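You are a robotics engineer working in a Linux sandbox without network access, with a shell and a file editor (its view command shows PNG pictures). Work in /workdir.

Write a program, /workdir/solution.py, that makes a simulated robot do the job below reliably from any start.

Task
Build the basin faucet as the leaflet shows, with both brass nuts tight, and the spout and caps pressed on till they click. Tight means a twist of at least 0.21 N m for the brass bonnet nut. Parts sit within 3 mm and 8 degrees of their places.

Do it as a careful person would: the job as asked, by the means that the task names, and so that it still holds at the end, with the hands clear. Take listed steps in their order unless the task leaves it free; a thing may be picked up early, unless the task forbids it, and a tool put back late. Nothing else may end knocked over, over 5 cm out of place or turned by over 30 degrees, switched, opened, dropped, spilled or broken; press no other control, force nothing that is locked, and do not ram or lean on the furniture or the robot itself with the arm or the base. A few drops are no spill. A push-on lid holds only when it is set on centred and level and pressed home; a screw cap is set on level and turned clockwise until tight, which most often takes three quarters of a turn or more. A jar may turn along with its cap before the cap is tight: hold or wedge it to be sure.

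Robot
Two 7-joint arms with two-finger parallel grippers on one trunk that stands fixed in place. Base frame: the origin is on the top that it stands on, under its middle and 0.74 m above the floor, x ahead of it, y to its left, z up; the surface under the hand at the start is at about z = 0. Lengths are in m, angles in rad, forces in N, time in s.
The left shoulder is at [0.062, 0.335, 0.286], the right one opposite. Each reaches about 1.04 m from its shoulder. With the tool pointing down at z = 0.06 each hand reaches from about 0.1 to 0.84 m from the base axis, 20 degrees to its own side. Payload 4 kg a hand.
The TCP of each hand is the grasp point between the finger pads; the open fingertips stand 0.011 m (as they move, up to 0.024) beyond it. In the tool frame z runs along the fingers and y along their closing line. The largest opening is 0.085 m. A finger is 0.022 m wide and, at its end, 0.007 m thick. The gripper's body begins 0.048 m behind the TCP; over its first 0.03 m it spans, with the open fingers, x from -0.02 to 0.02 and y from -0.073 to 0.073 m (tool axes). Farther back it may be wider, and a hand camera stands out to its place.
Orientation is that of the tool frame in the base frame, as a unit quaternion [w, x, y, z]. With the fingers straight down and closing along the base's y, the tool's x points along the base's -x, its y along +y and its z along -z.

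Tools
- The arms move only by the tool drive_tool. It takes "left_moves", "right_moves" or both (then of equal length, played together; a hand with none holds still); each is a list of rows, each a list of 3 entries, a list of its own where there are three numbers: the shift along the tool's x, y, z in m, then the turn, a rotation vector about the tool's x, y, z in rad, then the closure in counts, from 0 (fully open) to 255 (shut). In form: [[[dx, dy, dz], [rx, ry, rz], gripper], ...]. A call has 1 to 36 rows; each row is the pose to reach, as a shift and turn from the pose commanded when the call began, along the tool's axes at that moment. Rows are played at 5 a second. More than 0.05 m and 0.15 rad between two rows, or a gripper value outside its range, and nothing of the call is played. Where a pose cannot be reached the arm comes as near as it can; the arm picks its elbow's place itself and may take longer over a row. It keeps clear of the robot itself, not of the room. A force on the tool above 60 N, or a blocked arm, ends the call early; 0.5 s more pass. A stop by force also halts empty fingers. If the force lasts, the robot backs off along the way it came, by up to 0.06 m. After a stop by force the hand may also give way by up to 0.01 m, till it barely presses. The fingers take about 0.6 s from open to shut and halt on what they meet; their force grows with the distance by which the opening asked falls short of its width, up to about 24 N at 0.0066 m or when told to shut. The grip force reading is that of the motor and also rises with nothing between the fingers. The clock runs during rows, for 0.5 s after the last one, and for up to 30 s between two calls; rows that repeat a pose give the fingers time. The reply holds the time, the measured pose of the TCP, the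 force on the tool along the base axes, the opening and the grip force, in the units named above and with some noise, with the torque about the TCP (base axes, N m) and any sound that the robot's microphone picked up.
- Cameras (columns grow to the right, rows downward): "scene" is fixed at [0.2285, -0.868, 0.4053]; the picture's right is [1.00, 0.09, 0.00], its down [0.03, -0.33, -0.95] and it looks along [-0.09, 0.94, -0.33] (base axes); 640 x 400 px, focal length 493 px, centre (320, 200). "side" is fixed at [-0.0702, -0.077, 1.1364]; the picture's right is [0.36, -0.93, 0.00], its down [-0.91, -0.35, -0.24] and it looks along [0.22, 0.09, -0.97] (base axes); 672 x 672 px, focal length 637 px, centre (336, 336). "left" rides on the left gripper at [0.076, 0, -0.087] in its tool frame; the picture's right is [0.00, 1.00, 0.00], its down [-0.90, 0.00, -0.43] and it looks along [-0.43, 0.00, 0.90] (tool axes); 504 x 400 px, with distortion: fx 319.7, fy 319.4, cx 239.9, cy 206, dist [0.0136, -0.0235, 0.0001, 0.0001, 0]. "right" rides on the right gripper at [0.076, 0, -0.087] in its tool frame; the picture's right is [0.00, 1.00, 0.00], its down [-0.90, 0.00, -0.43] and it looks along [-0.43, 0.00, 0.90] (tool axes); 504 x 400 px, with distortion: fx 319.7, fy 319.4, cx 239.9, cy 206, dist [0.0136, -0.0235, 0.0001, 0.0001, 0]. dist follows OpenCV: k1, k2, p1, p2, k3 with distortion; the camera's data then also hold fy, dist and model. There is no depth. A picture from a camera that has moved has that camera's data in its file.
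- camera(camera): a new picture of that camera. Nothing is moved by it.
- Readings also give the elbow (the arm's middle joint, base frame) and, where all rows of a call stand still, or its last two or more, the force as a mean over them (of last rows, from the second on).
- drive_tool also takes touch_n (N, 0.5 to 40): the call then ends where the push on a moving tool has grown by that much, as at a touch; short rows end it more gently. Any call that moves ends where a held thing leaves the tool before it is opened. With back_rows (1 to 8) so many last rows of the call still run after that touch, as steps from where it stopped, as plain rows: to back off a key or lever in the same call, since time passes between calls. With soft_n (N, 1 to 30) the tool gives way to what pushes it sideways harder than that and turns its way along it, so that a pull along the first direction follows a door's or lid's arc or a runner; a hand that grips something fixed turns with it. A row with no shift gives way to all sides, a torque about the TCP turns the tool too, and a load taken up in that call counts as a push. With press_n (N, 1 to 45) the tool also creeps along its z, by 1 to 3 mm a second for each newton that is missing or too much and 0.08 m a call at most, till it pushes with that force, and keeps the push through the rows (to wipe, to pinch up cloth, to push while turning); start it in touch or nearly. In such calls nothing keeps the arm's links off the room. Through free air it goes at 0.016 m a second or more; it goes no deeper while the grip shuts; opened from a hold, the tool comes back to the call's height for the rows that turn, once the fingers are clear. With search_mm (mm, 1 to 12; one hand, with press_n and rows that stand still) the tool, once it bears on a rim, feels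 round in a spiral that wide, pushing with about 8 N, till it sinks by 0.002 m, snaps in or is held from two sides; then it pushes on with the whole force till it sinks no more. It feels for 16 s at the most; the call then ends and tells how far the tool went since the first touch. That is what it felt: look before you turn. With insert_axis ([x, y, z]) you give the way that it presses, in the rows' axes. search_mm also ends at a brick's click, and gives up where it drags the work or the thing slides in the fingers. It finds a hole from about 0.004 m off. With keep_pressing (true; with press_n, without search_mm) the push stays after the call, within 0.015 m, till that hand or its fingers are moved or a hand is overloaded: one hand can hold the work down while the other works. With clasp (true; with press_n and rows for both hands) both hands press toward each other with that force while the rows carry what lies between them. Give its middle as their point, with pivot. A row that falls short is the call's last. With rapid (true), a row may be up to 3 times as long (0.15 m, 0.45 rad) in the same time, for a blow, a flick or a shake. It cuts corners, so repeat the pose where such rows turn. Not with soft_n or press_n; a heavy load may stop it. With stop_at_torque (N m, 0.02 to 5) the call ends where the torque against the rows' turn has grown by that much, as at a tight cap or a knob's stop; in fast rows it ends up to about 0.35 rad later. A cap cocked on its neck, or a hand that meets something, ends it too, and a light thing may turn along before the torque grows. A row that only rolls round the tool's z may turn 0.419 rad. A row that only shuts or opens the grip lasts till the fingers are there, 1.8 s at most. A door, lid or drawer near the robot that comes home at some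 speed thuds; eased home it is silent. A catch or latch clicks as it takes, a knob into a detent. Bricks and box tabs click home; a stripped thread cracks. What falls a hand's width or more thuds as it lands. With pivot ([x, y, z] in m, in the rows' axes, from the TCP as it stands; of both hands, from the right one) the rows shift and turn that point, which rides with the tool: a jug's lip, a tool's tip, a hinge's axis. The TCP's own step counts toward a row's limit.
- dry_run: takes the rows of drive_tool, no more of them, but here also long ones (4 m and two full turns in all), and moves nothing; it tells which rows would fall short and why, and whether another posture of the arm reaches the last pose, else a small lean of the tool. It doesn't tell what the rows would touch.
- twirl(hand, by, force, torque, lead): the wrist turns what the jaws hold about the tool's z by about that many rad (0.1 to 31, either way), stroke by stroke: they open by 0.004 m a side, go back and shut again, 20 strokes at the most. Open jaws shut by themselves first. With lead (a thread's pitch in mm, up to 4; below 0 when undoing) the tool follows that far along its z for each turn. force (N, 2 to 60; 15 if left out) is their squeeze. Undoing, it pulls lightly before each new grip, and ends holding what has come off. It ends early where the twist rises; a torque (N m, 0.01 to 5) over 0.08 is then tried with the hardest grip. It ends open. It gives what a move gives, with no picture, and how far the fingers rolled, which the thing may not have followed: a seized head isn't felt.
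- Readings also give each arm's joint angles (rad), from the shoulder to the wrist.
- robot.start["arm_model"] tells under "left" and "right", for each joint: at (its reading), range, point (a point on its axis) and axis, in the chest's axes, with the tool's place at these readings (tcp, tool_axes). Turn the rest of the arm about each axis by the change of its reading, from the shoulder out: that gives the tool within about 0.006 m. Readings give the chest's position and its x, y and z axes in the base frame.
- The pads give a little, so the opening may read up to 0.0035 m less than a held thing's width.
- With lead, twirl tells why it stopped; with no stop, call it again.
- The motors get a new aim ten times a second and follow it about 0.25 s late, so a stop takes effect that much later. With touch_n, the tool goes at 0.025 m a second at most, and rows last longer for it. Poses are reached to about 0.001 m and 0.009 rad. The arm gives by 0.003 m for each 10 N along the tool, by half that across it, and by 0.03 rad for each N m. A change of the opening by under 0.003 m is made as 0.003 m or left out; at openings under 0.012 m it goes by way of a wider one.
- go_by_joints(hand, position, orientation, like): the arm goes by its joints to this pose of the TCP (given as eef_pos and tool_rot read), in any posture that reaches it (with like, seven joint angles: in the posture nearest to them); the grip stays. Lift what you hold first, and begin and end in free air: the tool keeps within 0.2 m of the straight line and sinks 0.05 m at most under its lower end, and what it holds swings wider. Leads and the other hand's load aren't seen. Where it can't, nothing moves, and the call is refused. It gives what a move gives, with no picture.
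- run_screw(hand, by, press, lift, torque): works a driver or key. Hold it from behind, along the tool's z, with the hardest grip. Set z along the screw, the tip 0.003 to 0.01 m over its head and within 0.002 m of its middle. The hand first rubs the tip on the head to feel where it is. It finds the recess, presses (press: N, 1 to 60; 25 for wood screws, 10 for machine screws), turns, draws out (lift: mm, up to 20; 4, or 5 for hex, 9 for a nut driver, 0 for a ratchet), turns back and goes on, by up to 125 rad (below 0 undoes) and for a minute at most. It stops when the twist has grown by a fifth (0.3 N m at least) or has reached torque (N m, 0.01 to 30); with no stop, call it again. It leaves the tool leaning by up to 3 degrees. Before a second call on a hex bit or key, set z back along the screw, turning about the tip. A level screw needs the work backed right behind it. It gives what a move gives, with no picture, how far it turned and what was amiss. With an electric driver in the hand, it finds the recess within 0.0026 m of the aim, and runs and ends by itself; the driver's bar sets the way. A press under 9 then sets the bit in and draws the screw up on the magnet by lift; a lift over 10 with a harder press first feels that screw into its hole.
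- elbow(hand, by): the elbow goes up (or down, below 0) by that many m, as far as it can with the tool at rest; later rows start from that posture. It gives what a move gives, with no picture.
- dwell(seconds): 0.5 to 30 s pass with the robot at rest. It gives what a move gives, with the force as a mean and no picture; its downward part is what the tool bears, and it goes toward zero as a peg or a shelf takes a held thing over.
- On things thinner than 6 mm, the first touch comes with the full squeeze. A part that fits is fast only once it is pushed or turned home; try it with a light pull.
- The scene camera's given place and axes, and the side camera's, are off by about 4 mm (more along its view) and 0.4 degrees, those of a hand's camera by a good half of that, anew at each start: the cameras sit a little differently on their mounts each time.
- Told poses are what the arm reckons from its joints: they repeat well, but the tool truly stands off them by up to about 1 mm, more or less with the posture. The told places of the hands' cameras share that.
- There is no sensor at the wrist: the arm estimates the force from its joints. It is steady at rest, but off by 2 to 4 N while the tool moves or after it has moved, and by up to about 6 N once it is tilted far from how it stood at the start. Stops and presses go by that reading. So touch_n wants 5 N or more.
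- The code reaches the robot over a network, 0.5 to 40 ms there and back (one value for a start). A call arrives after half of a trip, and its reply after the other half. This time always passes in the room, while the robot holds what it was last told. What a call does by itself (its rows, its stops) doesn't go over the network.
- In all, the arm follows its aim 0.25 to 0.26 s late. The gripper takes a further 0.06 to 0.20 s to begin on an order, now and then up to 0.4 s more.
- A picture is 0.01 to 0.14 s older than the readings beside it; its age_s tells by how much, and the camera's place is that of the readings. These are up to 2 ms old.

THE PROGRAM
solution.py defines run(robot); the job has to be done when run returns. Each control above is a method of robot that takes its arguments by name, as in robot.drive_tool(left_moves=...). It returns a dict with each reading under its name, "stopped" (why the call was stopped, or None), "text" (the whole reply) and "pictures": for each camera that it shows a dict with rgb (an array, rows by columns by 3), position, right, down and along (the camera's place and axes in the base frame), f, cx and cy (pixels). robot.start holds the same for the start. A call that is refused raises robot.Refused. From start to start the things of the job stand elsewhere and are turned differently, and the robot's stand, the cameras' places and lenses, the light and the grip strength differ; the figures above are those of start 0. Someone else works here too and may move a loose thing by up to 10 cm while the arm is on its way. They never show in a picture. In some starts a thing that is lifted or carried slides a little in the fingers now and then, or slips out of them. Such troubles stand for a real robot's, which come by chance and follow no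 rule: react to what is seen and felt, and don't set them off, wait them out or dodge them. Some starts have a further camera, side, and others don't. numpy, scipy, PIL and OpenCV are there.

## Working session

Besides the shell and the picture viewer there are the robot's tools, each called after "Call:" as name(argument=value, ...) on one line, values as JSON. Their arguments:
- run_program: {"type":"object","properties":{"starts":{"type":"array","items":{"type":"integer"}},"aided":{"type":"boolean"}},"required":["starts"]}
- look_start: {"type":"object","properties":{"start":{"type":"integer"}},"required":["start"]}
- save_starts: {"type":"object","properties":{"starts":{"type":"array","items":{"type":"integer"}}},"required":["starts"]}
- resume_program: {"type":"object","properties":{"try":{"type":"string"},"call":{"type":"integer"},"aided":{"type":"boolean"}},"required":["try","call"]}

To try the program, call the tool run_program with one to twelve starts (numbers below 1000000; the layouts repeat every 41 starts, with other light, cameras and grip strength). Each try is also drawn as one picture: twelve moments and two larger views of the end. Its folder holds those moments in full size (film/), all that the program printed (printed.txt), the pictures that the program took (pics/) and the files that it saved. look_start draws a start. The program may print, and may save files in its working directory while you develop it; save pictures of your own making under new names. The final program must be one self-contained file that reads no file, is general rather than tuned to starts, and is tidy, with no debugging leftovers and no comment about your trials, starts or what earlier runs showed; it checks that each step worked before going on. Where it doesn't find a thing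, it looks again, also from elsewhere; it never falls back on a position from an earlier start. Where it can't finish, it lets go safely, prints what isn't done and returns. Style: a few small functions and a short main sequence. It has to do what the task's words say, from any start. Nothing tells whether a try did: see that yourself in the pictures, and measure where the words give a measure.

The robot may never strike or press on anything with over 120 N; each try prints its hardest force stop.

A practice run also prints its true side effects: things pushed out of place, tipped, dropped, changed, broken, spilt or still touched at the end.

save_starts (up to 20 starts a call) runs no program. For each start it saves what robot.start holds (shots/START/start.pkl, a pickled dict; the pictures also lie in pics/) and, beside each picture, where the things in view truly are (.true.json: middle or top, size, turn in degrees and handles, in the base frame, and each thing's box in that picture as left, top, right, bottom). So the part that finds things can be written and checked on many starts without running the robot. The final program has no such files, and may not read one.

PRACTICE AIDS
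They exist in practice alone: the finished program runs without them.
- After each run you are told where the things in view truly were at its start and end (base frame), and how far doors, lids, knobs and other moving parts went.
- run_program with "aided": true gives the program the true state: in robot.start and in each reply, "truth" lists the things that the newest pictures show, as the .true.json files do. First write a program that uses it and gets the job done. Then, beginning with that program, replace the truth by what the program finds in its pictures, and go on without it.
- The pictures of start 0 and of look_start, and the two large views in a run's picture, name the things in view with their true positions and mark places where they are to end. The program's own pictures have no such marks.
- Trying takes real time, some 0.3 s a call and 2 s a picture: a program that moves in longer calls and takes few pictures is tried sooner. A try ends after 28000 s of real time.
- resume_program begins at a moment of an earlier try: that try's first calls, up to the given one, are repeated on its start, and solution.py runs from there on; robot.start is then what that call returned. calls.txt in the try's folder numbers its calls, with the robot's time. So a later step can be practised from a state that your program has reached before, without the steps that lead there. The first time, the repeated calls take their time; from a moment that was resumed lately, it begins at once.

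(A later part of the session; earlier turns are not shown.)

View /workdir/out/a.png

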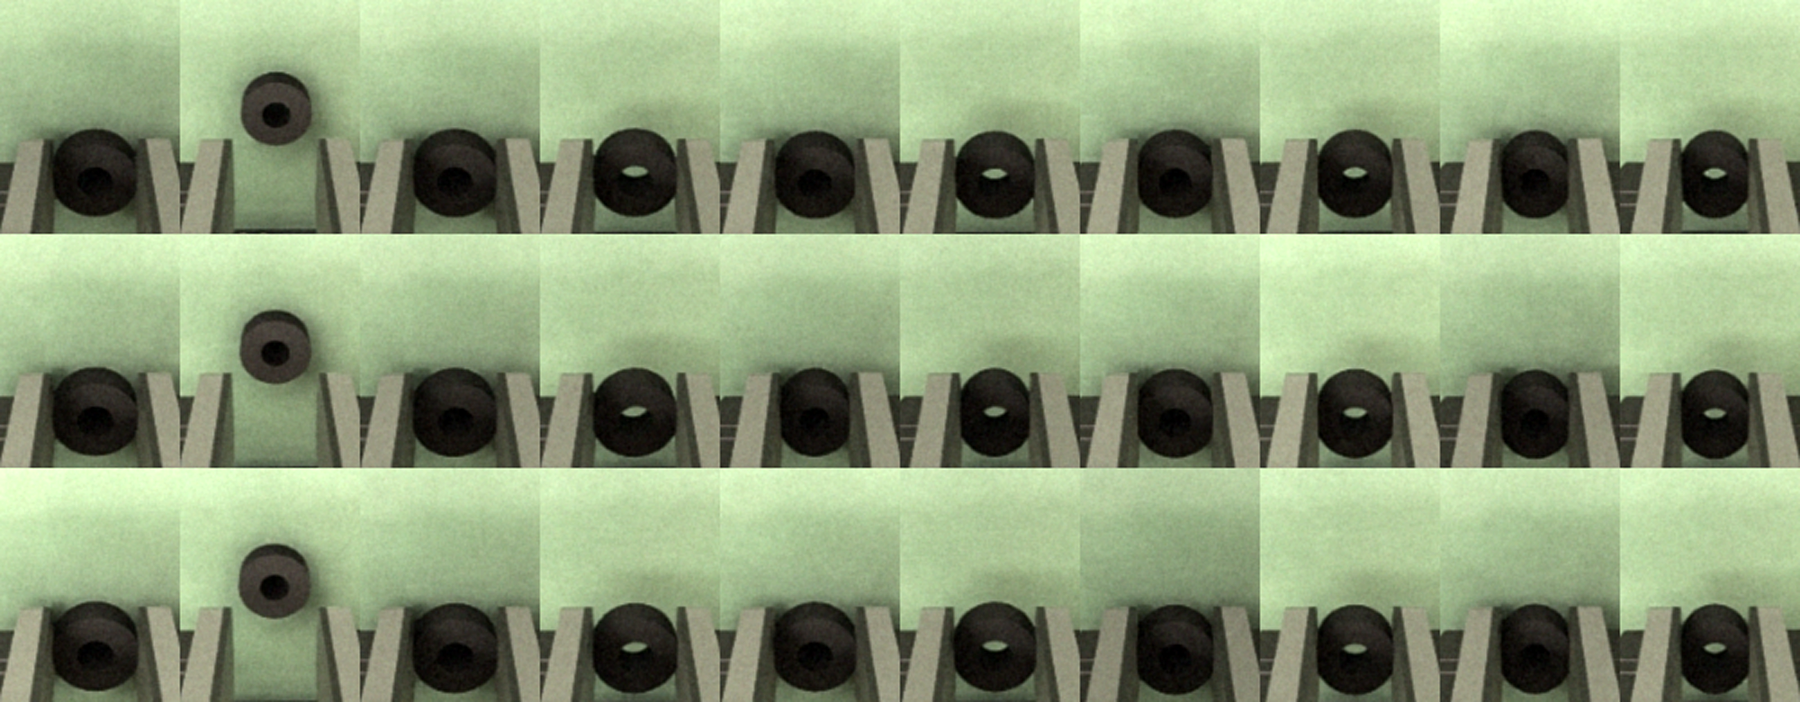

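```bash
cd /workdir && wc -l src/*.py && cat src/a_geometry.py src/b_things.py
```

```text
  187 src/a_geometry.py
  109 src/b_things.py
  133 src/c_arm.py
  206 src/d_vision.py
  171 src/e_finding.py
  177 src/f_planning.py
   90 src/g_bench.py
  247 src/h_job.py
 1320 total
"""Builds the basin faucet as its leaflet shows.

The hand cameras find the faucet body and its parts by matching solid models to edges and
colours. Each part is looked at before the grasp, in the fingers, and in its place.
"""
import contextlib
import copy
import functools
import itertools
from dataclasses import dataclass, replace

import cv2
import numpy as np
from scipy.optimize import linear_sum_assignment
from scipy.spatial.transform import Rotation

MM = 0.001
X, Y, Z = np.eye(3)


class Trouble(Exception):
    """A step did not work."""


# ---------------------------------------------------------------- poses (4 x 4 matrices)

def pose(place=(0, 0, 0), turn=(0, 0, 0)):
    T = np.eye(4)
    T[:3, :3] = cv2.Rodrigues(np.asarray(turn, float))[0]
    T[:3, 3] = place
    return T


def poses(places, turns):
    T = np.tile(np.eye(4), (len(places), 1, 1))
    T[:, :3, :3], T[:, :3, 3] = Rotation.from_rotvec(turns).as_matrix(), places
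    return T


def pose_of_axes(place, *axes):
    T = pose(place)
    T[:3, :3] = Rotation.from_matrix(np.column_stack(axes)).as_matrix()
    return T


def inverse(T):
    return np.linalg.inv(T)


def carry(T, points):
    return points @ T[:3, :3].T + T[:3, 3]


def shifted(T, by):
    return pose(by) @ T


def nudged(T, change):
    """T shifted by change[:3] and turned about its own origin by change[3:], in outer axes."""
    return pose(T[:3, 3] + change[:3], change[3:]) @ shifted(T, -T[:3, 3])


def turn_of(T):
    return Rotation.from_matrix(T[:3, :3]).as_rotvec()


def unit(v):
    return v / np.maximum(np.linalg.norm(v, axis=-1, keepdims=True), 1e-12)


def bearing(v):
    return np.arctan2(v[1], v[0])


def angle_between(a, b):
    return np.arccos(np.clip(unit(a) @ unit(b), -1, 1))


def wrapped(angle, period=2 * np.pi):
    return (angle + period / 2) % period - period / 2


def apart(a, b):
    """Level distance between two poses."""
    return np.linalg.norm(a[:2, 3] - b[:2, 3])


def alike(a, b, distance, angle):
    return np.linalg.norm((a - b)[:3, 3]) < distance and np.linalg.norm(turn_of(inverse(a) @ b)) < angle


# ---------------------------------------------------------------- solid models (given in mm)

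def line_points(a, b, step):
    n = int(np.clip(np.linalg.norm(b - a) / step, 1, 40))
    return a + (b - a) * ((np.arange(n) + 0.5) / n)[:, None], np.tile(unit(b - a), (n, 1))


def ring_points(radius, height, step):
    a = np.linspace(0, 2 * np.pi, int(np.clip(2 * np.pi * radius / step, 8, 64)), endpoint=False)
    return (np.column_stack([radius * np.cos(a), radius * np.sin(a), np.full_like(a, height)]),
            np.column_stack([-np.sin(a), np.cos(a), 0 * a]))


class Turned:
    """A solid of revolution with (radius, height) corners, from its foot up."""

    def __init__(self, paint, corners, bore=0.0, place=(0, 0, 0), turn=(0, 0, 0)):
        self.paint, self.bore = paint, bore * MM
        self.corners = np.array(corners) * MM
        self.frame = pose(np.array(place) * MM, turn)

    def holds(self, p, slack):
        r, (radii, heights) = np.hypot(p[..., 0], p[..., 1]), self.corners.T
        return ((p[..., 2] > heights[0] - slack) & (p[..., 2] < heights[-1] + slack)
                & (r < np.interp(p[..., 2], heights, radii) + slack) & (r > self.bore - slack * (self.bore > 0)))

    def edges(self, eye, step):
        lines = [ring_points(r, z, step) for r, z in self.corners]
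        if self.bore:
            lines += [ring_points(self.bore, z, step) for z in self.corners[[0, -1], 1]]
        for (r0, z0), (r1, z1) in zip(self.corners, self.corners[1:]):
            grazing = (r0 + (eye[2] - z0) * (r1 - r0) / (z1 - z0)) / (np.hypot(*eye[:2]) + 1e-9)
            if abs(grazing) < 1 and z1 - z0 > step:
                for a in bearing(eye) + np.array([-1, 1]) * np.arccos(grazing):
                    out = np.array([np.cos(a), np.sin(a), 0])
                    lines.append(line_points(r0 * out + z0 * Z, r1 * out + z1 * Z, step))
        return lines

    def skin(self, step):
        path = np.vstack([[self.bore, self.corners[0, 1]], self.corners, [self.bore, self.corners[-1, 1]]])
        for a, b in zip(path, path[1:]):
            for (r, z), (dr, dz) in zip(*line_points(a, b, step)):
                points, ways = ring_points(r, z, step)
                yield points, np.cross(ways, Z) * dz - Z * dr


class Block:
    """A box of the given length and width, between two heights."""

    def __init__(self, paint, length, width, foot, top, place=(0, 0)):
        self.paint = paint
        self.half = np.array([length, width, top - foot]) * MM / 2
        self.frame = pose(np.array([*place, (foot + top) / 2]) * MM)
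        self.vertices = np.array(list(itertools.product((-1, 1), repeat=3))) * self.half

    def holds(self, p, slack):
        return (np.abs(p) < self.half + slack).all(axis=-1)

    def edges(self, eye, step):
        return [line_points(a, b, step) for a, b in itertools.combinations(self.vertices, 2) if (a != b).sum() == 1]

    def skin(self, step):
        grids = [line_points(np.array([-h]), np.array([h]), step)[0][:, 0] for h in self.half]
        for k, sign in itertools.product(range(3), (-1, 1)):
            face = np.meshgrid(*grids[:k], sign * self.half[k], *grids[k + 1:])
            yield np.stack(face, axis=-1).reshape(-1, 3), np.tile(sign * np.eye(3)[k], (face[0].size, 1))


def placed(shape, T):
    solids = [copy.copy(s) for s in shape]
    for s in solids:
        s.frame = T @ s.frame
    return solids


def inside(shape, points, slack=0.0):
    return np.any([s.holds(carry(inverse(s.frame), points), slack) for s in shape], axis=0)


def in_sight(shape, points, eye):
    along = np.geomspace(0.7 * MM, 0.12, 26)[:, None, None]
    return ~inside(shape, points + along * unit(eye - points), -0.15 * MM).any(axis=0)


def edges_of(shape, eye, step):
    """Points on the edges of a shape as seen from eye, and the edges' directions there."""
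    lines = [(carry(s.frame, points), ways @ s.frame[:3, :3].T)
             for s in shape for points, ways in s.edges(carry(inverse(s.frame), eye), step)]
    return map(np.vstack, zip(*lines))


def skin_of(shape, step):
    """Points all over a shape, with their normals and paints."""
    patches = [(carry(s.frame, points), normals @ s.frame[:3, :3].T, [s.paint] * len(points))
               for s in shape for points, normals in s.skin(step)]
    return map(np.concatenate, zip(*patches))


# ---------------------------------------------------------------- the things (in mm)

HOT, COLD, POST, TUBE = (0, -80), (0, 80), (0, 0), (-39.1, 0)  # on the body, whose x points to the front
DOTS = [Turned(paint, [(6.95, 30.7), (6.95, 30.8)], 0, (-36.9, y, 0)) for paint, (_, y) in (("red", HOT), ("blue", COLD))]
BODY = [Block("black", 106.6, 259.4, 0, 17.5, (-8.4, 0)), Block("chrome", 80.3, 222.5, 17.5, 29, (-9.4, 0)),
        *(Block("chrome", 22.5, 21.6, 0, 2.9, (-7.65, y)) for y in (-140.5, 140.5)),
        Turned("brass", [(8.3, 30), (8.3, 68.1)]), Turned("chrome", [(5.2, 30), (5.2, 52.5)], 3.8, (*TUBE, 0)),
        *(Turned("brass", [(12.7, 30), (12.7, 56.6)], 10.55, (*valve, 0)) for valve in (HOT, COLD)), *DOTS]
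SIDEWAYS = [(0, np.pi / 2, 0), (0, -np.pi / 2, 0), (np.pi / 2, 0, 0), (-np.pi / 2, 0, 0)]
ROUND, SQUARE, DIAGONAL = range(0, 360, 15), range(0, 360, 90), range(45, 360, 90)


@dataclass(eq=False)
class Kind:
    """A kind of part: how it looks, how it is held, and how it goes onto the body."""
    name: str
    shape: list
    width: float = 0  # between the pads
    tips: float = 0  # height of the fingertips over its foot
    entry: float = 0  # height of its foot where it begins to go in,
    release: float = 0  # where it is let go,
    home: float = 0  # and where it ends
    slant: float = 24  # most degrees between its axis and the fingers as it goes in
    spins: range = ROUND  # degrees about its axis at which the pads hold it
    squeeze: float = 0  # opening asked to hold it


def cartridge(paint):
    shape = [Turned(paint, [(9.6, 0), (9.6, 18)]), Turned("brass", [(12.3, 18), (12.3, 21.5)]),
             Turned(paint, [(7.8, 21.5), (7.8, 32)]), Block("brass", 7.9, 7.9, 32, 54),
             Turned("brass", [(2.9, 54), (2.9, 62)])]
    return Kind(paint + " cartridge", shape, 7.9, 36, 56, 38, 38, slant=8, spins=SQUARE)


def cap(paint):
    shape = [Turned("chrome", [(10.45, 0), (10.45, 9.8)]), Turned(paint, [(10.45, 9.8), (8.6, 13)])]
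    return Kind(paint + " cap", shape, 20.9, 3, 100, 92, 92)


SEAT = Kind("seat", [Turned("black", [(9.5, 0), (9.5, 8)], 3.7)], 19, 4.5, 56, 53, 30, slant=8, squeeze=17.2)
CARTRIDGES, CAPS = [cartridge("red"), cartridge("blue")], [cap("red"), cap("blue")]
NUT = Kind("nut", [Turned("brass", [(16.45, 0), (16.45, 16.4), (15, 18)], 8.4)], 32.9, 5, 100, 50, 46)
COVER = Kind("cover", [Turned("chrome", [(22.8, 0), (22.8, 9.1), (20.9, 12.3), (20.9, 33.3), (13.85, 42)], 8.75)],
             41.8, 14, 100, 30, 30)
BUSHING = Kind("bushing", [Turned("white", [(13, 0), (13, 10)], 9)], 26, 3, 69, 30, 30)
COLLAR = Kind("collar", [Turned("chrome", [(22, 0), (22, 9), (16.1, 14)], 9.1)], 44, 3, 69, 30, 30)
SPOUT = Kind("spout", [Turned("chrome", [(15, 0), (14.1, 80), (10.6, 83.7)]),
                       Turned("chrome", [(8.45, 13), (8.45, 100)], 0, (0, 0, 72.6), (0, 1.6, 0)),
                       Turned("chrome", [(11.3, 48.7), (11.3, 59.7), (8.45, 60), (8.45, 72)], 0, (102, 0, 0))],
             29, 54, 69, 48, 44, slant=16, spins=range(1))
HANDLE = Kind("handle", [Turned("chrome", [(9.9, 0), (9.9, 20)], 5),
                         *(Turned(paint, corners, 0, (0, 0, 12), turn) for turn in SIDEWAYS for paint, corners in (
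                             ("chrome", [(3.1, 9.9), (3.1, 20)]),
                             ("white", [(3.6, 20), (5.2, 22), (5.2, 27.5), (3.6, 29.5)])))],
              30.5, 3, 100, 72, 72, slant=16, spins=DIAGONAL)
ROD = Kind("rod", [Turned("chrome", [(2.45, 0), (2.45, 96.4)]),
                   Turned("chrome", [(4, 96.4), (7.05, 99.6), (7.05, 110.7), (4.85, 113)])],
           14.1, 97, 52.7, 30, 30, slant=16)
RACK = Kind("rack", [Block("brass", 180, 45, 0, 10, (60, 0)), Turned("brass", [(7, 10), (7, 30)]),  # holds the rod
                     *(Turned("black", [(10.5, 10), (10.5, 10.3)], 0, (x, 0, 0)) for x in (60, 120))], spins=SQUARE)
STAND = Kind("stand", [Block("brass", 140, 51, 0, 8.7), Block("brass", 16, 16, 8.7, 71, (-21, 0)),
                       Turned("brass", [(7.2, 8.7), (7.2, 30.6)], 0, (48, 0, 0))], spins=SQUARE)
BY_THE_SIDE = {kind: replace(kind, width=width, tips=tips, spins=ROUND)  # how to hold one for the other hand to take
               for kind, width, tips in [(SPOUT, 29.2, 25), (ROD, 4.9, 35), *((kind, 19.2, -5) for kind in CARTRIDGES)]}
STEPS = [*((kind, valve) for kinds in ([SEAT] * 2, CARTRIDGES, [NUT] * 2, [COVER] * 2)
           for kind, valve in zip(kinds, (HOT, COLD))),
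         (BUSHING, POST), (COLLAR, POST), (SPOUT, POST), (HANDLE, HOT), (HANDLE, COLD),
         *zip(CAPS, (HOT, COLD)), (ROD, TUBE)]


@dataclass(eq=False)
class Part:
    kind: Kind
    pose: np.ndarray
    mark: float = 0  # how well it fits the pictures

    @property
    def solids(self):
        return placed(self.kind.shape, self.pose)


POLE = [Turned("", [(50, 0), (50, 150)]), Turned("", [(25, 150), (25, 1200)], 0, (-20, -10, 0))]
FULL_OPENING = 0.0852
HAND = [Block("", 42, 90, -80, -48), Turned("", [(46, -290), (46, -80)]), Block("", 40, 40, -107, -67, (76, 0)),
        Block("", 50, 100, -165, -115, (55, 0)), Block("", 25, 40, -105, -70, (-58, 0))]


def fingertip(opening):
    """How far the fingertips stand beyond the TCP."""
    return np.interp(opening / MM, [11.2, 25.2, 45.2, 65.2, 85.2], [24.45, 24.05, 21.95, 17.8, 11]) * MM


def fingers(opening):
    w, tip = opening / MM / 2, fingertip(opening) / MM
    return [Block("", length, outer - inner, foot, top, (0, side * (inner + outer) / 2))
            for side in (-1, 1) for length, inner, outer, foot, top in (
                (22, w, w + 7, tip - 37.5, tip), (15, w + 7, w + 10, tip - 45, tip - 8),
                (15, w + 10, w + 14, tip - 45, tip - 24), (27, w + 2, w + 28, tip - 70, tip - 43),
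                (27, w + 10, 58 + w / 2.8, -66, tip - 58))]


def pad_marks(opening):
    """The light face and the far edge of each pad, which a hand's camera always sees."""
    w, tip = opening / MM / 2, fingertip(opening) / MM
    return [mark for side in (-1, 1) for mark in (
        Block("chrome", 0.01, 5.07, tip - 37.8, tip - 3.95, (11.8, side * (w + 4.05))),
        Block("black", 0.01, 0.01, tip - 34, tip - 6, (-10.1, side * w)))]
```

```bash
cd /workdir && cat src/c_arm.py src/d_vision.py
```

```text
# ---------------------------------------------------------------- arms

class Arm:
    """One arm with its gripper and its camera."""

    def __init__(self, robot, side):
        self.robot, self.side, self.closure, self.clicked = robot, side, 0, False
        self.load = None  # the part in the fingers, with its pose in the tool frame
        self.engaged = None  # the pose of the part that the fingers last went for, till they let go
        start, model = robot.start, robot.start["arm_model"][side]
        chest = pose_of_axes(start["chest position"], *start["chest axes"])
        self.at, self.limits = np.array(model["at"]), np.array(model["range"])
        self.pivots = carry(chest, np.array(model["point"]))
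        self.axes = unit(np.array(model["axis"])) @ chest[:3, :3].T
        self.tool_at = chest @ pose_of_axes(model["tcp"], *model["tool_axes"])
        self.upright, joints = self.chain(np.zeros(7))
        self.shoulder = np.array([*joints[0, :2], joints[1, 2]])
        self.lengths = np.diff([*joints[1::2, 2], self.upright[2, 3]])
        self.signs = np.array([np.sign((turn_of(self.chain(step)[0] @ inverse(self.upright))).sum())
                               for step in 0.1 * np.eye(7)])
        self.mirror = np.array([1, np.sign(self.shoulder[1]), 1])
        self.rest = self.chain(np.array([-0.15 * self.mirror[1], -0.1, 0, 0.7, 0, 1.1, 0]) * self.signs)[0]
        self.foot = [Turned("", [(50, 0), (50, 350)], 0, self.shoulder * (1, 1, 0) / MM)]
        self.read(start)
        self.aim = self.tool  # the pose last commanded
        self.told_mount = inverse(self.tool) @ camera_pose(start["pictures"][side])
        self.mount, self.table_tint = self.told_mount, np.array([-0.14, -0.19, 4.9], np.float32)

    def read(self, reply):
        w, x, y, z = reply[self.side + "_tool_rot"]
        self.tool = pose(reply[self.side + "_eef_pos"], Rotation.from_quat([x, y, z, w]).as_rotvec())
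        self.angles = np.array(reply[self.side + "_joint angles"])
        self.opening = reply[self.side + "_opening"]

    def call(self, control, aim, **arguments):
        """Calls a control that is to take the hand to aim; gives why it stopped, if it did."""
        reply = control(**arguments)
        self.read(reply)
        stopped = reply["stopped"] or ""
        self.aim = aim if alike(self.tool, aim, 1.3 * MM, 0.02) and not stopped else self.tool
        self.clicked |= "heard: snap" in reply["text"]
        if self.load and "left the tool" in stopped:
            raise Trouble(f"the {self.load.kind.name} slipped")
        return stopped

    def expect(self, tool):
        if not alike(self.tool, tool, 3.5 * MM, 0.05):
            raise Trouble(f"the {self.side} hand stopped short")

    def chain(self, angles):
        """The tool's pose and the places of the joints."""
        T, joints = np.eye(4), []
        for pivot, axis, angle in zip(self.pivots, self.axes, angles - self.at):
            joints.append(carry(T, pivot))
            T = T @ pose(pivot, axis * angle) @ pose(-pivot)
        return T @ self.tool_at, np.array(joints)

    def posture(self, tool):
        """Joint angles with the elbow on top that give this pose, or None."""
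        upper, lower, hand = self.lengths
        wrist = tool[:3, 3] - hand * tool[:3, 2] - self.shoulder
        aside = self.upright[1, 3] - self.shoulder[1]
        out = np.sqrt(max(wrist[:2] @ wrist[:2] - aside ** 2, 1e-6))
        cosine = (out ** 2 + wrist[2] ** 2 - upper ** 2 - lower ** 2) / (2 * upper * lower)
        if abs(cosine) > 0.98:
            return None
        heading, bend = bearing(wrist) - np.arctan2(aside, out), np.arccos(cosine)
        lean = np.arctan2(out, wrist[2]) - np.arctan2(lower * np.sin(bend), upper + lower * np.cos(bend))
        R = (inverse(pose(turn=heading * Z) @ pose(turn=(lean + bend) * Y)) @ tool)[:3, :3] @ self.upright[:3, :3].T
        roll, pitch, spin = bearing(R[:, 2]), np.arccos(np.clip(R[2, 2], -1, 1)), np.arctan2(R[2, 1], -R[2, 0])
        if abs(roll) > 2:
            roll, pitch, spin = roll + np.pi, -pitch, spin + np.pi
        angles = wrapped(np.array([heading, lean, 0, bend, roll, pitch, spin])) * self.signs
        return angles if self.leeway(angles) > 0.04 else None

    def leeway(self, angles):
        return np.minimum(angles - self.limits[:, 0], self.limits[:, 1] - angles).min()

    def swing(self, tool, angles):
        """Goes to a pose by the joints, in halves where that way is much bowed, and straight where it is refused."""
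        half = (self.angles + angles) / 2
        halfway = self.chain(half)[0]
        if np.linalg.norm((halfway - (self.tool + tool) / 2)[:3, 3]) < 0.14:
            x, y, z, w = Rotation.from_matrix(tool[:3, :3]).as_quat()
            with contextlib.suppress(self.robot.Refused):
                self.call(self.robot.go_by_joints, tool, hand=self.side, position=tool[:3, 3].tolist(),
                          orientation=[w, x, y, z], like=angles.tolist())
                return self.expect(tool)
        if abs(angles - half).max() < 0.15:
            return self.reach(tool)
        self.swing(halfway, half)
        self.swing(tool, angles)

    def move(self, tool, step=0.03, rows=1, **options):
        """Goes straight toward a pose, by so many m a row."""
        change = inverse(self.aim) @ tool
        shift, turn = change[:3, 3], turn_of(change)
        count = min(int(max(np.linalg.norm(shift) / step, np.linalg.norm(turn) / 0.12)) + rows, 36)
        moves = [[(shift * k).tolist(), (turn * k).tolist(), self.closure] for k in np.arange(1, count + 1) / count]
        return self.call(self.robot.drive_tool, tool, **{self.side + "_moves": moves}, **options)

    def stay(self, rows, **options):
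        return self.move(self.aim, rows=rows, **options)

    def reach(self, tool, **options):
        """Goes straight to a pose, and makes sure that it got there."""
        for _ in range(2):
            if alike(self.aim, tool, 0.05 * MM, 0.001) or self.move(tool, **options):
                break
        self.expect(tool)

    def pushing(self, force):
        """The options of a move that pushes straight down."""
        return {"press_n": force, "insert_axis": (-self.tool[2, :3]).tolist()}

    def set_fingers(self, opening):
        closure, self.closure = self.closure, int(np.clip(round((FULL_OPENING - opening) * 3000), 0, 255))
        if closure != self.closure:
            self.stay(1)
            self.stay(2)

    def look(self):
        self.call(self.robot.dwell, self.aim, seconds=0.5)
        picture = self.robot.camera(camera=self.side)["pictures"][self.side]
        return View(picture, camera_pose(picture) @ inverse(self.told_mount), self)

    def aimed(self, eye, target, right):
        """The pose of the tool in which its camera looks from eye at target."""
        along = unit(np.subtract(target, eye))
        down = unit(np.cross(along, right))
        return pose_of_axes(eye, np.cross(down, along), down, along) @ inverse(self.mount)


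# ---------------------------------------------------------------- pictures

PAINTS = ["table", "chrome", "mirror", "black", "white", "red", "blue", "brass"]
GROUNDS = {"table": 1, "brass": 0.8, "black": 0.7, "chrome": 0.6}  # what a thing may be seen against; wood counts as brass


def camera_pose(picture):
    return pose_of_axes(picture["position"], picture["right"], picture["down"], picture["along"])


def ramp(value, zero, one):
    return np.clip((value - zero) / (one - zero), 0, 1)


def tints(rgb):
    """Redness, blueness and lightness of each pixel."""
    r, g, b = cv2.split(np.log(cv2.GaussianBlur(rgb.astype(np.float32), (0, 0), 0.45) + 10))
    return np.dstack([r - g, b - g, (r + g + b) / 3])


def paint_shares(tint, glare):
    """How well each pixel fits each of PAINTS, from its tints measured against the table's."""
    red, blue, light = cv2.split(tint)
    table = ramp(np.hypot(red, blue), 0.1, 0.055) * ramp(light, -1.1, -0.8)
    grey = ramp(red, 0.05, 0.09) * ramp(red, 0.33, 0.25) * ramp(abs(blue - 0.07), 0.22, 0.13)
    reddish = ramp(red + 0.7 * np.minimum(blue, 0), 0.25, 0.4)
    brass = np.maximum(ramp(blue, -0.08, -0.22), ramp(red, 0.27, 0.35) * ramp(blue, 0, -0.07)) * (1 - reddish)
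    black = ramp(light, -0.4, -0.7) * ramp(np.hypot(red - 0.2, blue), 0.45, 0.3)
    return np.dstack([table, grey, np.maximum(grey, table), black, grey * ramp(light, 0, 0.2), reddish,
                      ramp(blue - red, 0.04, 0.2) * ramp(blue, 0.08, 0.16), np.maximum(brass, 0.8 * glare)])


def edge_field(rgb):
    """The cosine and sine of twice the direction of the edge at each pixel, by its strength."""
    image = cv2.GaussianBlur(rgb.astype(np.float32), (0, 0), 0.7)
    dx, dy = (cv2.Sobel(image, -1, *order, scale=1 / 8) for order in ((1, 0), (0, 1)))
    field = np.dstack([(dx * dx - dy * dy).sum(axis=2), (2 * dx * dy).sum(axis=2)])
    energy = (dx * dx + dy * dy).sum(axis=2, keepdims=True)
    return field / (energy + 0.6 * cv2.GaussianBlur(energy, (0, 0), 2.5)[..., None] + 20)


class View:
    """A picture from a hand's camera, with its paints and edges."""

    def __init__(self, picture, tool, arm):
        self.arm, self.tool, self.opening = arm, tool, arm.opening
        self.lens = np.array([[picture["f"], 0, picture["cx"]],
                              [0, picture.get("fy", picture["f"]), picture["cy"]], [0, 0, 1]])
        self.size = picture["rgb"].shape[1::-1]
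        maps = cv2.initUndistortRectifyMap(self.lens, np.array(picture.get("dist", [0] * 5), float), None,
                                           self.lens, self.size, cv2.CV_32FC1)
        self.rgb = cv2.remap(picture["rgb"], *maps, cv2.INTER_CUBIC, borderMode=cv2.BORDER_REPLICATE)
        tint = tints(self.rgb)
        green = (tint[..., :2] < -0.05).all(axis=2) & (tint[..., 2] > 4)
        if green.mean() > 0.04:
            arm.table_tint = np.median(tint[green], axis=0)
        self.paints = (paint_shares(tint - arm.table_tint, ramp(self.rgb[..., 0] / 255, 0.92, 0.98)) * 255).astype(np.uint8)
        self.edges = edge_field(self.rgb).astype(np.float16)
        self.clear = ~self.silhouette(placed(fingers(self.opening), tool), 5)
        self.clear[[0, 1, -2, -1]] = self.clear[:, [0, 1, -2, -1]] = False

    @property
    def camera(self):
        return self.tool @ self.arm.mount

    def pixels(self, points):
        p = carry(inverse(self.camera), points) @ self.lens.T
        return p[..., :2] / np.maximum(p[..., 2:], 1e-3)

    def cells(self, points):
        """Rows and columns of the points in the picture, or of its nearest border."""
        pixels = np.rint(np.clip(self.pixels(points), 0, np.subtract(self.size, 1))).astype(int)
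        return pixels[..., 1], pixels[..., 0]

    def silhouette(self, shape, grow):
        mask = np.zeros(self.size[::-1], np.uint8)
        for solid in shape:
            pixels = self.pixels(next(edges_of([solid], self.camera[:3, 3], 2 * MM)))
            cv2.fillConvexPoly(mask, cv2.convexHull(np.rint(pixels.clip(-4000, 4000)).astype(np.int32)), 1)
        return cv2.dilate(mask, np.ones((2 * grow + 1,) * 2, np.uint8)) > 0

    def edge_gaps(self, pixels, normals, reach):
        """How far the likeliest edge lies from each pixel along its normal, and its worth."""
        steps = np.arange(-reach - 1, reach + 1.1, 0.25)
        line = (pixels[:, None] + steps[:, None] * normals[:, None]).astype(np.float32)
        image = cv2.GaussianBlur(self.rgb.astype(np.float32), (0, 0), 0.6)
        profile = cv2.remap(image, line, None, cv2.INTER_CUBIC, borderMode=cv2.BORDER_REPLICATE)
        slope = np.linalg.norm(profile[:, 4:] - profile[:, :-4], axis=2)
        before, at, after, steps = slope[:, :-2], slope[:, 1:-1], slope[:, 2:], steps[3:-3]
        liking = np.sqrt(at) * np.exp(-(steps / reach) ** 2) * (at >= before) * (at >= after)
        best = np.arange(len(pixels)), liking.argmax(axis=1)
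        gaps = steps[best[1]] + 0.125 * ((before - after) / np.minimum(before - 2 * at + after, -1e-6))[best]
        return gaps, (liking[best] > 0) * at[best] ** 2 / (at[best] ** 2 + 100)


# ---------------------------------------------------------------- matching models to pictures

class Sight:
    """What should show of a shape in one view: edges, paints, and the table around it."""

    def __init__(self, view, shape, screens=(), held=False):
        self.view, eye = view, view.camera[:3, 3]
        pixel = np.linalg.norm(shape[0].frame[:3, 3] - eye) / view.lens[0, 0]
        self.screens = [*shape, *screens, *(placed(fingers(view.opening), view.tool) if held else [])]
        self.held = held
        points, ways = edges_of(shape, eye, max(1.5 * pixel, 1.2 * MM))
        seen = self.showing(points)
        self.rim, ways = points[seen], ways[seen]
        self.normals = unit(view.pixels(self.rim + 1e-4 * ways) - view.pixels(self.rim)) @ [[0, 1], [-1, 0]]
        step = max(1.5 * pixel, 2 * MM, np.ptp(points, axis=0).max() / 30)
        skin, normals, paints = skin_of(shape, step)
        facing = (normals * unit(eye - skin)).sum(axis=1)
        seen = facing > 0.15
        self.share = view.clear[view.cells(skin[seen])].mean()
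        seen[seen] = self.showing(skin[seen])
        mirrors_table = (2 * facing * normals[:, 2] - unit(eye - skin)[:, 2] < 0.1) & (paints == "chrome")
        self.skin, weights = skin[seen], (facing * np.where(mirrors_table, 0.2, 1))[seen]
        self.paints = [PAINTS.index(paint) for paint in np.where(mirrors_table, "mirror", paints)[seen]]
        self.weights = weights[:, None] * (paints[seen, None] == np.unique(paints))
        out = unit(np.cross(ways, eye - self.rim)) * (2 * MM + 2 * pixel)
        around = np.vstack([self.rim[::2] + out[::2], self.rim[::2] - out[::2]])
        self.grounds = np.array([GROUNDS.get(paint, 0) * (paint not in paints) for paint in PAINTS]) / 255
        self.around = around[(view.clear & ~view.silhouette(shape, 1))[view.cells(around)] & (not held)]

    def showing(self, points):
        rows, columns = self.view.cells(points)
        seen = (rows < self.view.size[1] - 2) if self.held else self.view.clear[rows, columns]
        seen[seen] = in_sight(self.screens, points[seen], self.view.camera[:3, 3])
        return seen

    def rate(self, moves):
        """How well edges, paints and surroundings fit after each of the moves (poses)."""
        def cells(points):
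            return self.view.cells(points @ moves[:, :3, :3].transpose(0, 2, 1) + moves[:, None, :3, 3])
        nx, ny = self.normals.T
        edges = self.view.edges[cells(self.rim)] * np.column_stack([nx * nx - ny * ny, 2 * nx * ny])
        areas = self.weights.sum(axis=0) + 0.5
        paints = self.view.paints[(*cells(self.skin), self.paints)] @ self.weights / 255 / areas
        paints = np.exp(np.log(paints + 0.01) @ np.sqrt(areas) / np.sqrt(areas).sum())
        around = (self.view.paints[cells(self.around)] * self.grounds).max(axis=2).sum(axis=1)
        return np.column_stack([edges.sum(axis=(1, 2)) / (len(self.rim) + 1), paints, around / (len(self.around) + 0.5)])


def adjust(sights, moves, count, reaches=(4, 3, 2, 1.5, 1.5)):
    """The amounts, each likely within 1, whose moves(amounts) lay each sight's edges on the picture's."""
    amounts = np.zeros(count)
    for reach in reaches:
        weight, pull = np.eye(count), -amounts
        for sight, now, *tries in zip(sights, *(moves(amounts + d) for d in [0, *np.eye(count) / 100])):
            if len(sight.rim):
                pixels = sight.view.pixels(carry(now, sight.rim))
                gaps, worth = sight.view.edge_gaps(pixels, sight.normals, reach)
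                slopes = 100 * np.array([((sight.view.pixels(carry(move, sight.rim)) - pixels) * sight.normals)
                                         .sum(axis=1) for move in tries])
                worth = worth / (1 + (gaps / (0.35 * reach)) ** 2) ** 2
                weight, pull = weight + slopes * worth @ slopes.T, pull + slopes * worth @ gaps
        amounts = amounts + np.linalg.solve(weight, pull)
    return amounts


def play(shift, turn, axes=np.eye(4)):
    """Likely errors of a pose along (mm) and about (degrees) three axes, one to a row."""
    return np.diag([*np.multiply(shift, MM), *np.radians(turn)]) @ np.kron(np.eye(2), axes[:3, :3].T)


def refine(views, shape, T, slack, reaches=(4, 3, 2, 1.5, 1.5), **sight):
    """The pose near T at which a shape's edges fit best."""
    sights = [Sight(view, placed(shape, T), **sight) for view in views]
    amounts = adjust(sights, lambda a: [nudged(T, a @ slack) @ inverse(T)] * len(sights), 6, reaches)
    return nudged(T, amounts @ slack)


def calibrate_on_fingers(arm, views):
    """Shifts the camera on its mount till the pads show where they are."""
    across = np.arange(-7.8, 7.9, 0.6) * MM
    shifts = np.array(list(itertools.product(across, across, np.arange(-11, 11.1) * MM)))
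    moves, fit = poses(shifts, 0 * shifts), 0
    for view in {round(view.opening, 2): view for view in views}.values():
        sight = Sight(view, placed(pad_marks(view.opening), view.tool), held=True)
        fit += np.hstack([sight.rate(view.tool @ some @ inverse(view.tool))[:, 0] for some in np.array_split(moves, 30)])
    arm.mount = inverse(moves[fit.argmax()]) @ arm.mount
    return fit.max()


def calibrate(arms, views, body):
    """Fits both cameras' mounts and the body's pose to the pads and the body in all views."""
    pads = [Sight(view, placed(pad_marks(view.opening), view.tool), held=True) for view in views]
    bodies = [Sight(view, placed(BODY, body)) for view in views]
    slack = {arm: play((2,) * 3, (0.3,) * 3) for arm in arms}
    lay = play((5, 5, 0.3), (0.02, 0.02, 1))

    def fitted(amounts):
        mounts = {arm: arm.mount @ nudged(np.eye(4), a @ slack[arm]) for arm, a in zip(arms, amounts.reshape(3, 6))}
        return mounts, nudged(body, amounts[12:] @ lay)

    def moves(amounts):
        mounts, found = fitted(amounts)
        seeming = [view.camera @ inverse(view.tool @ mounts[view.arm]) for view in views]
        return seeming + [move @ found @ inverse(body) for move in seeming]

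    mounts, found = fitted(adjust(pads + bodies, moves, 18, (4, 4, 3, 3, 2, 2, 1.5, 1.5)))
    for arm in arms:
        arm.mount = mounts[arm]
    return found
```

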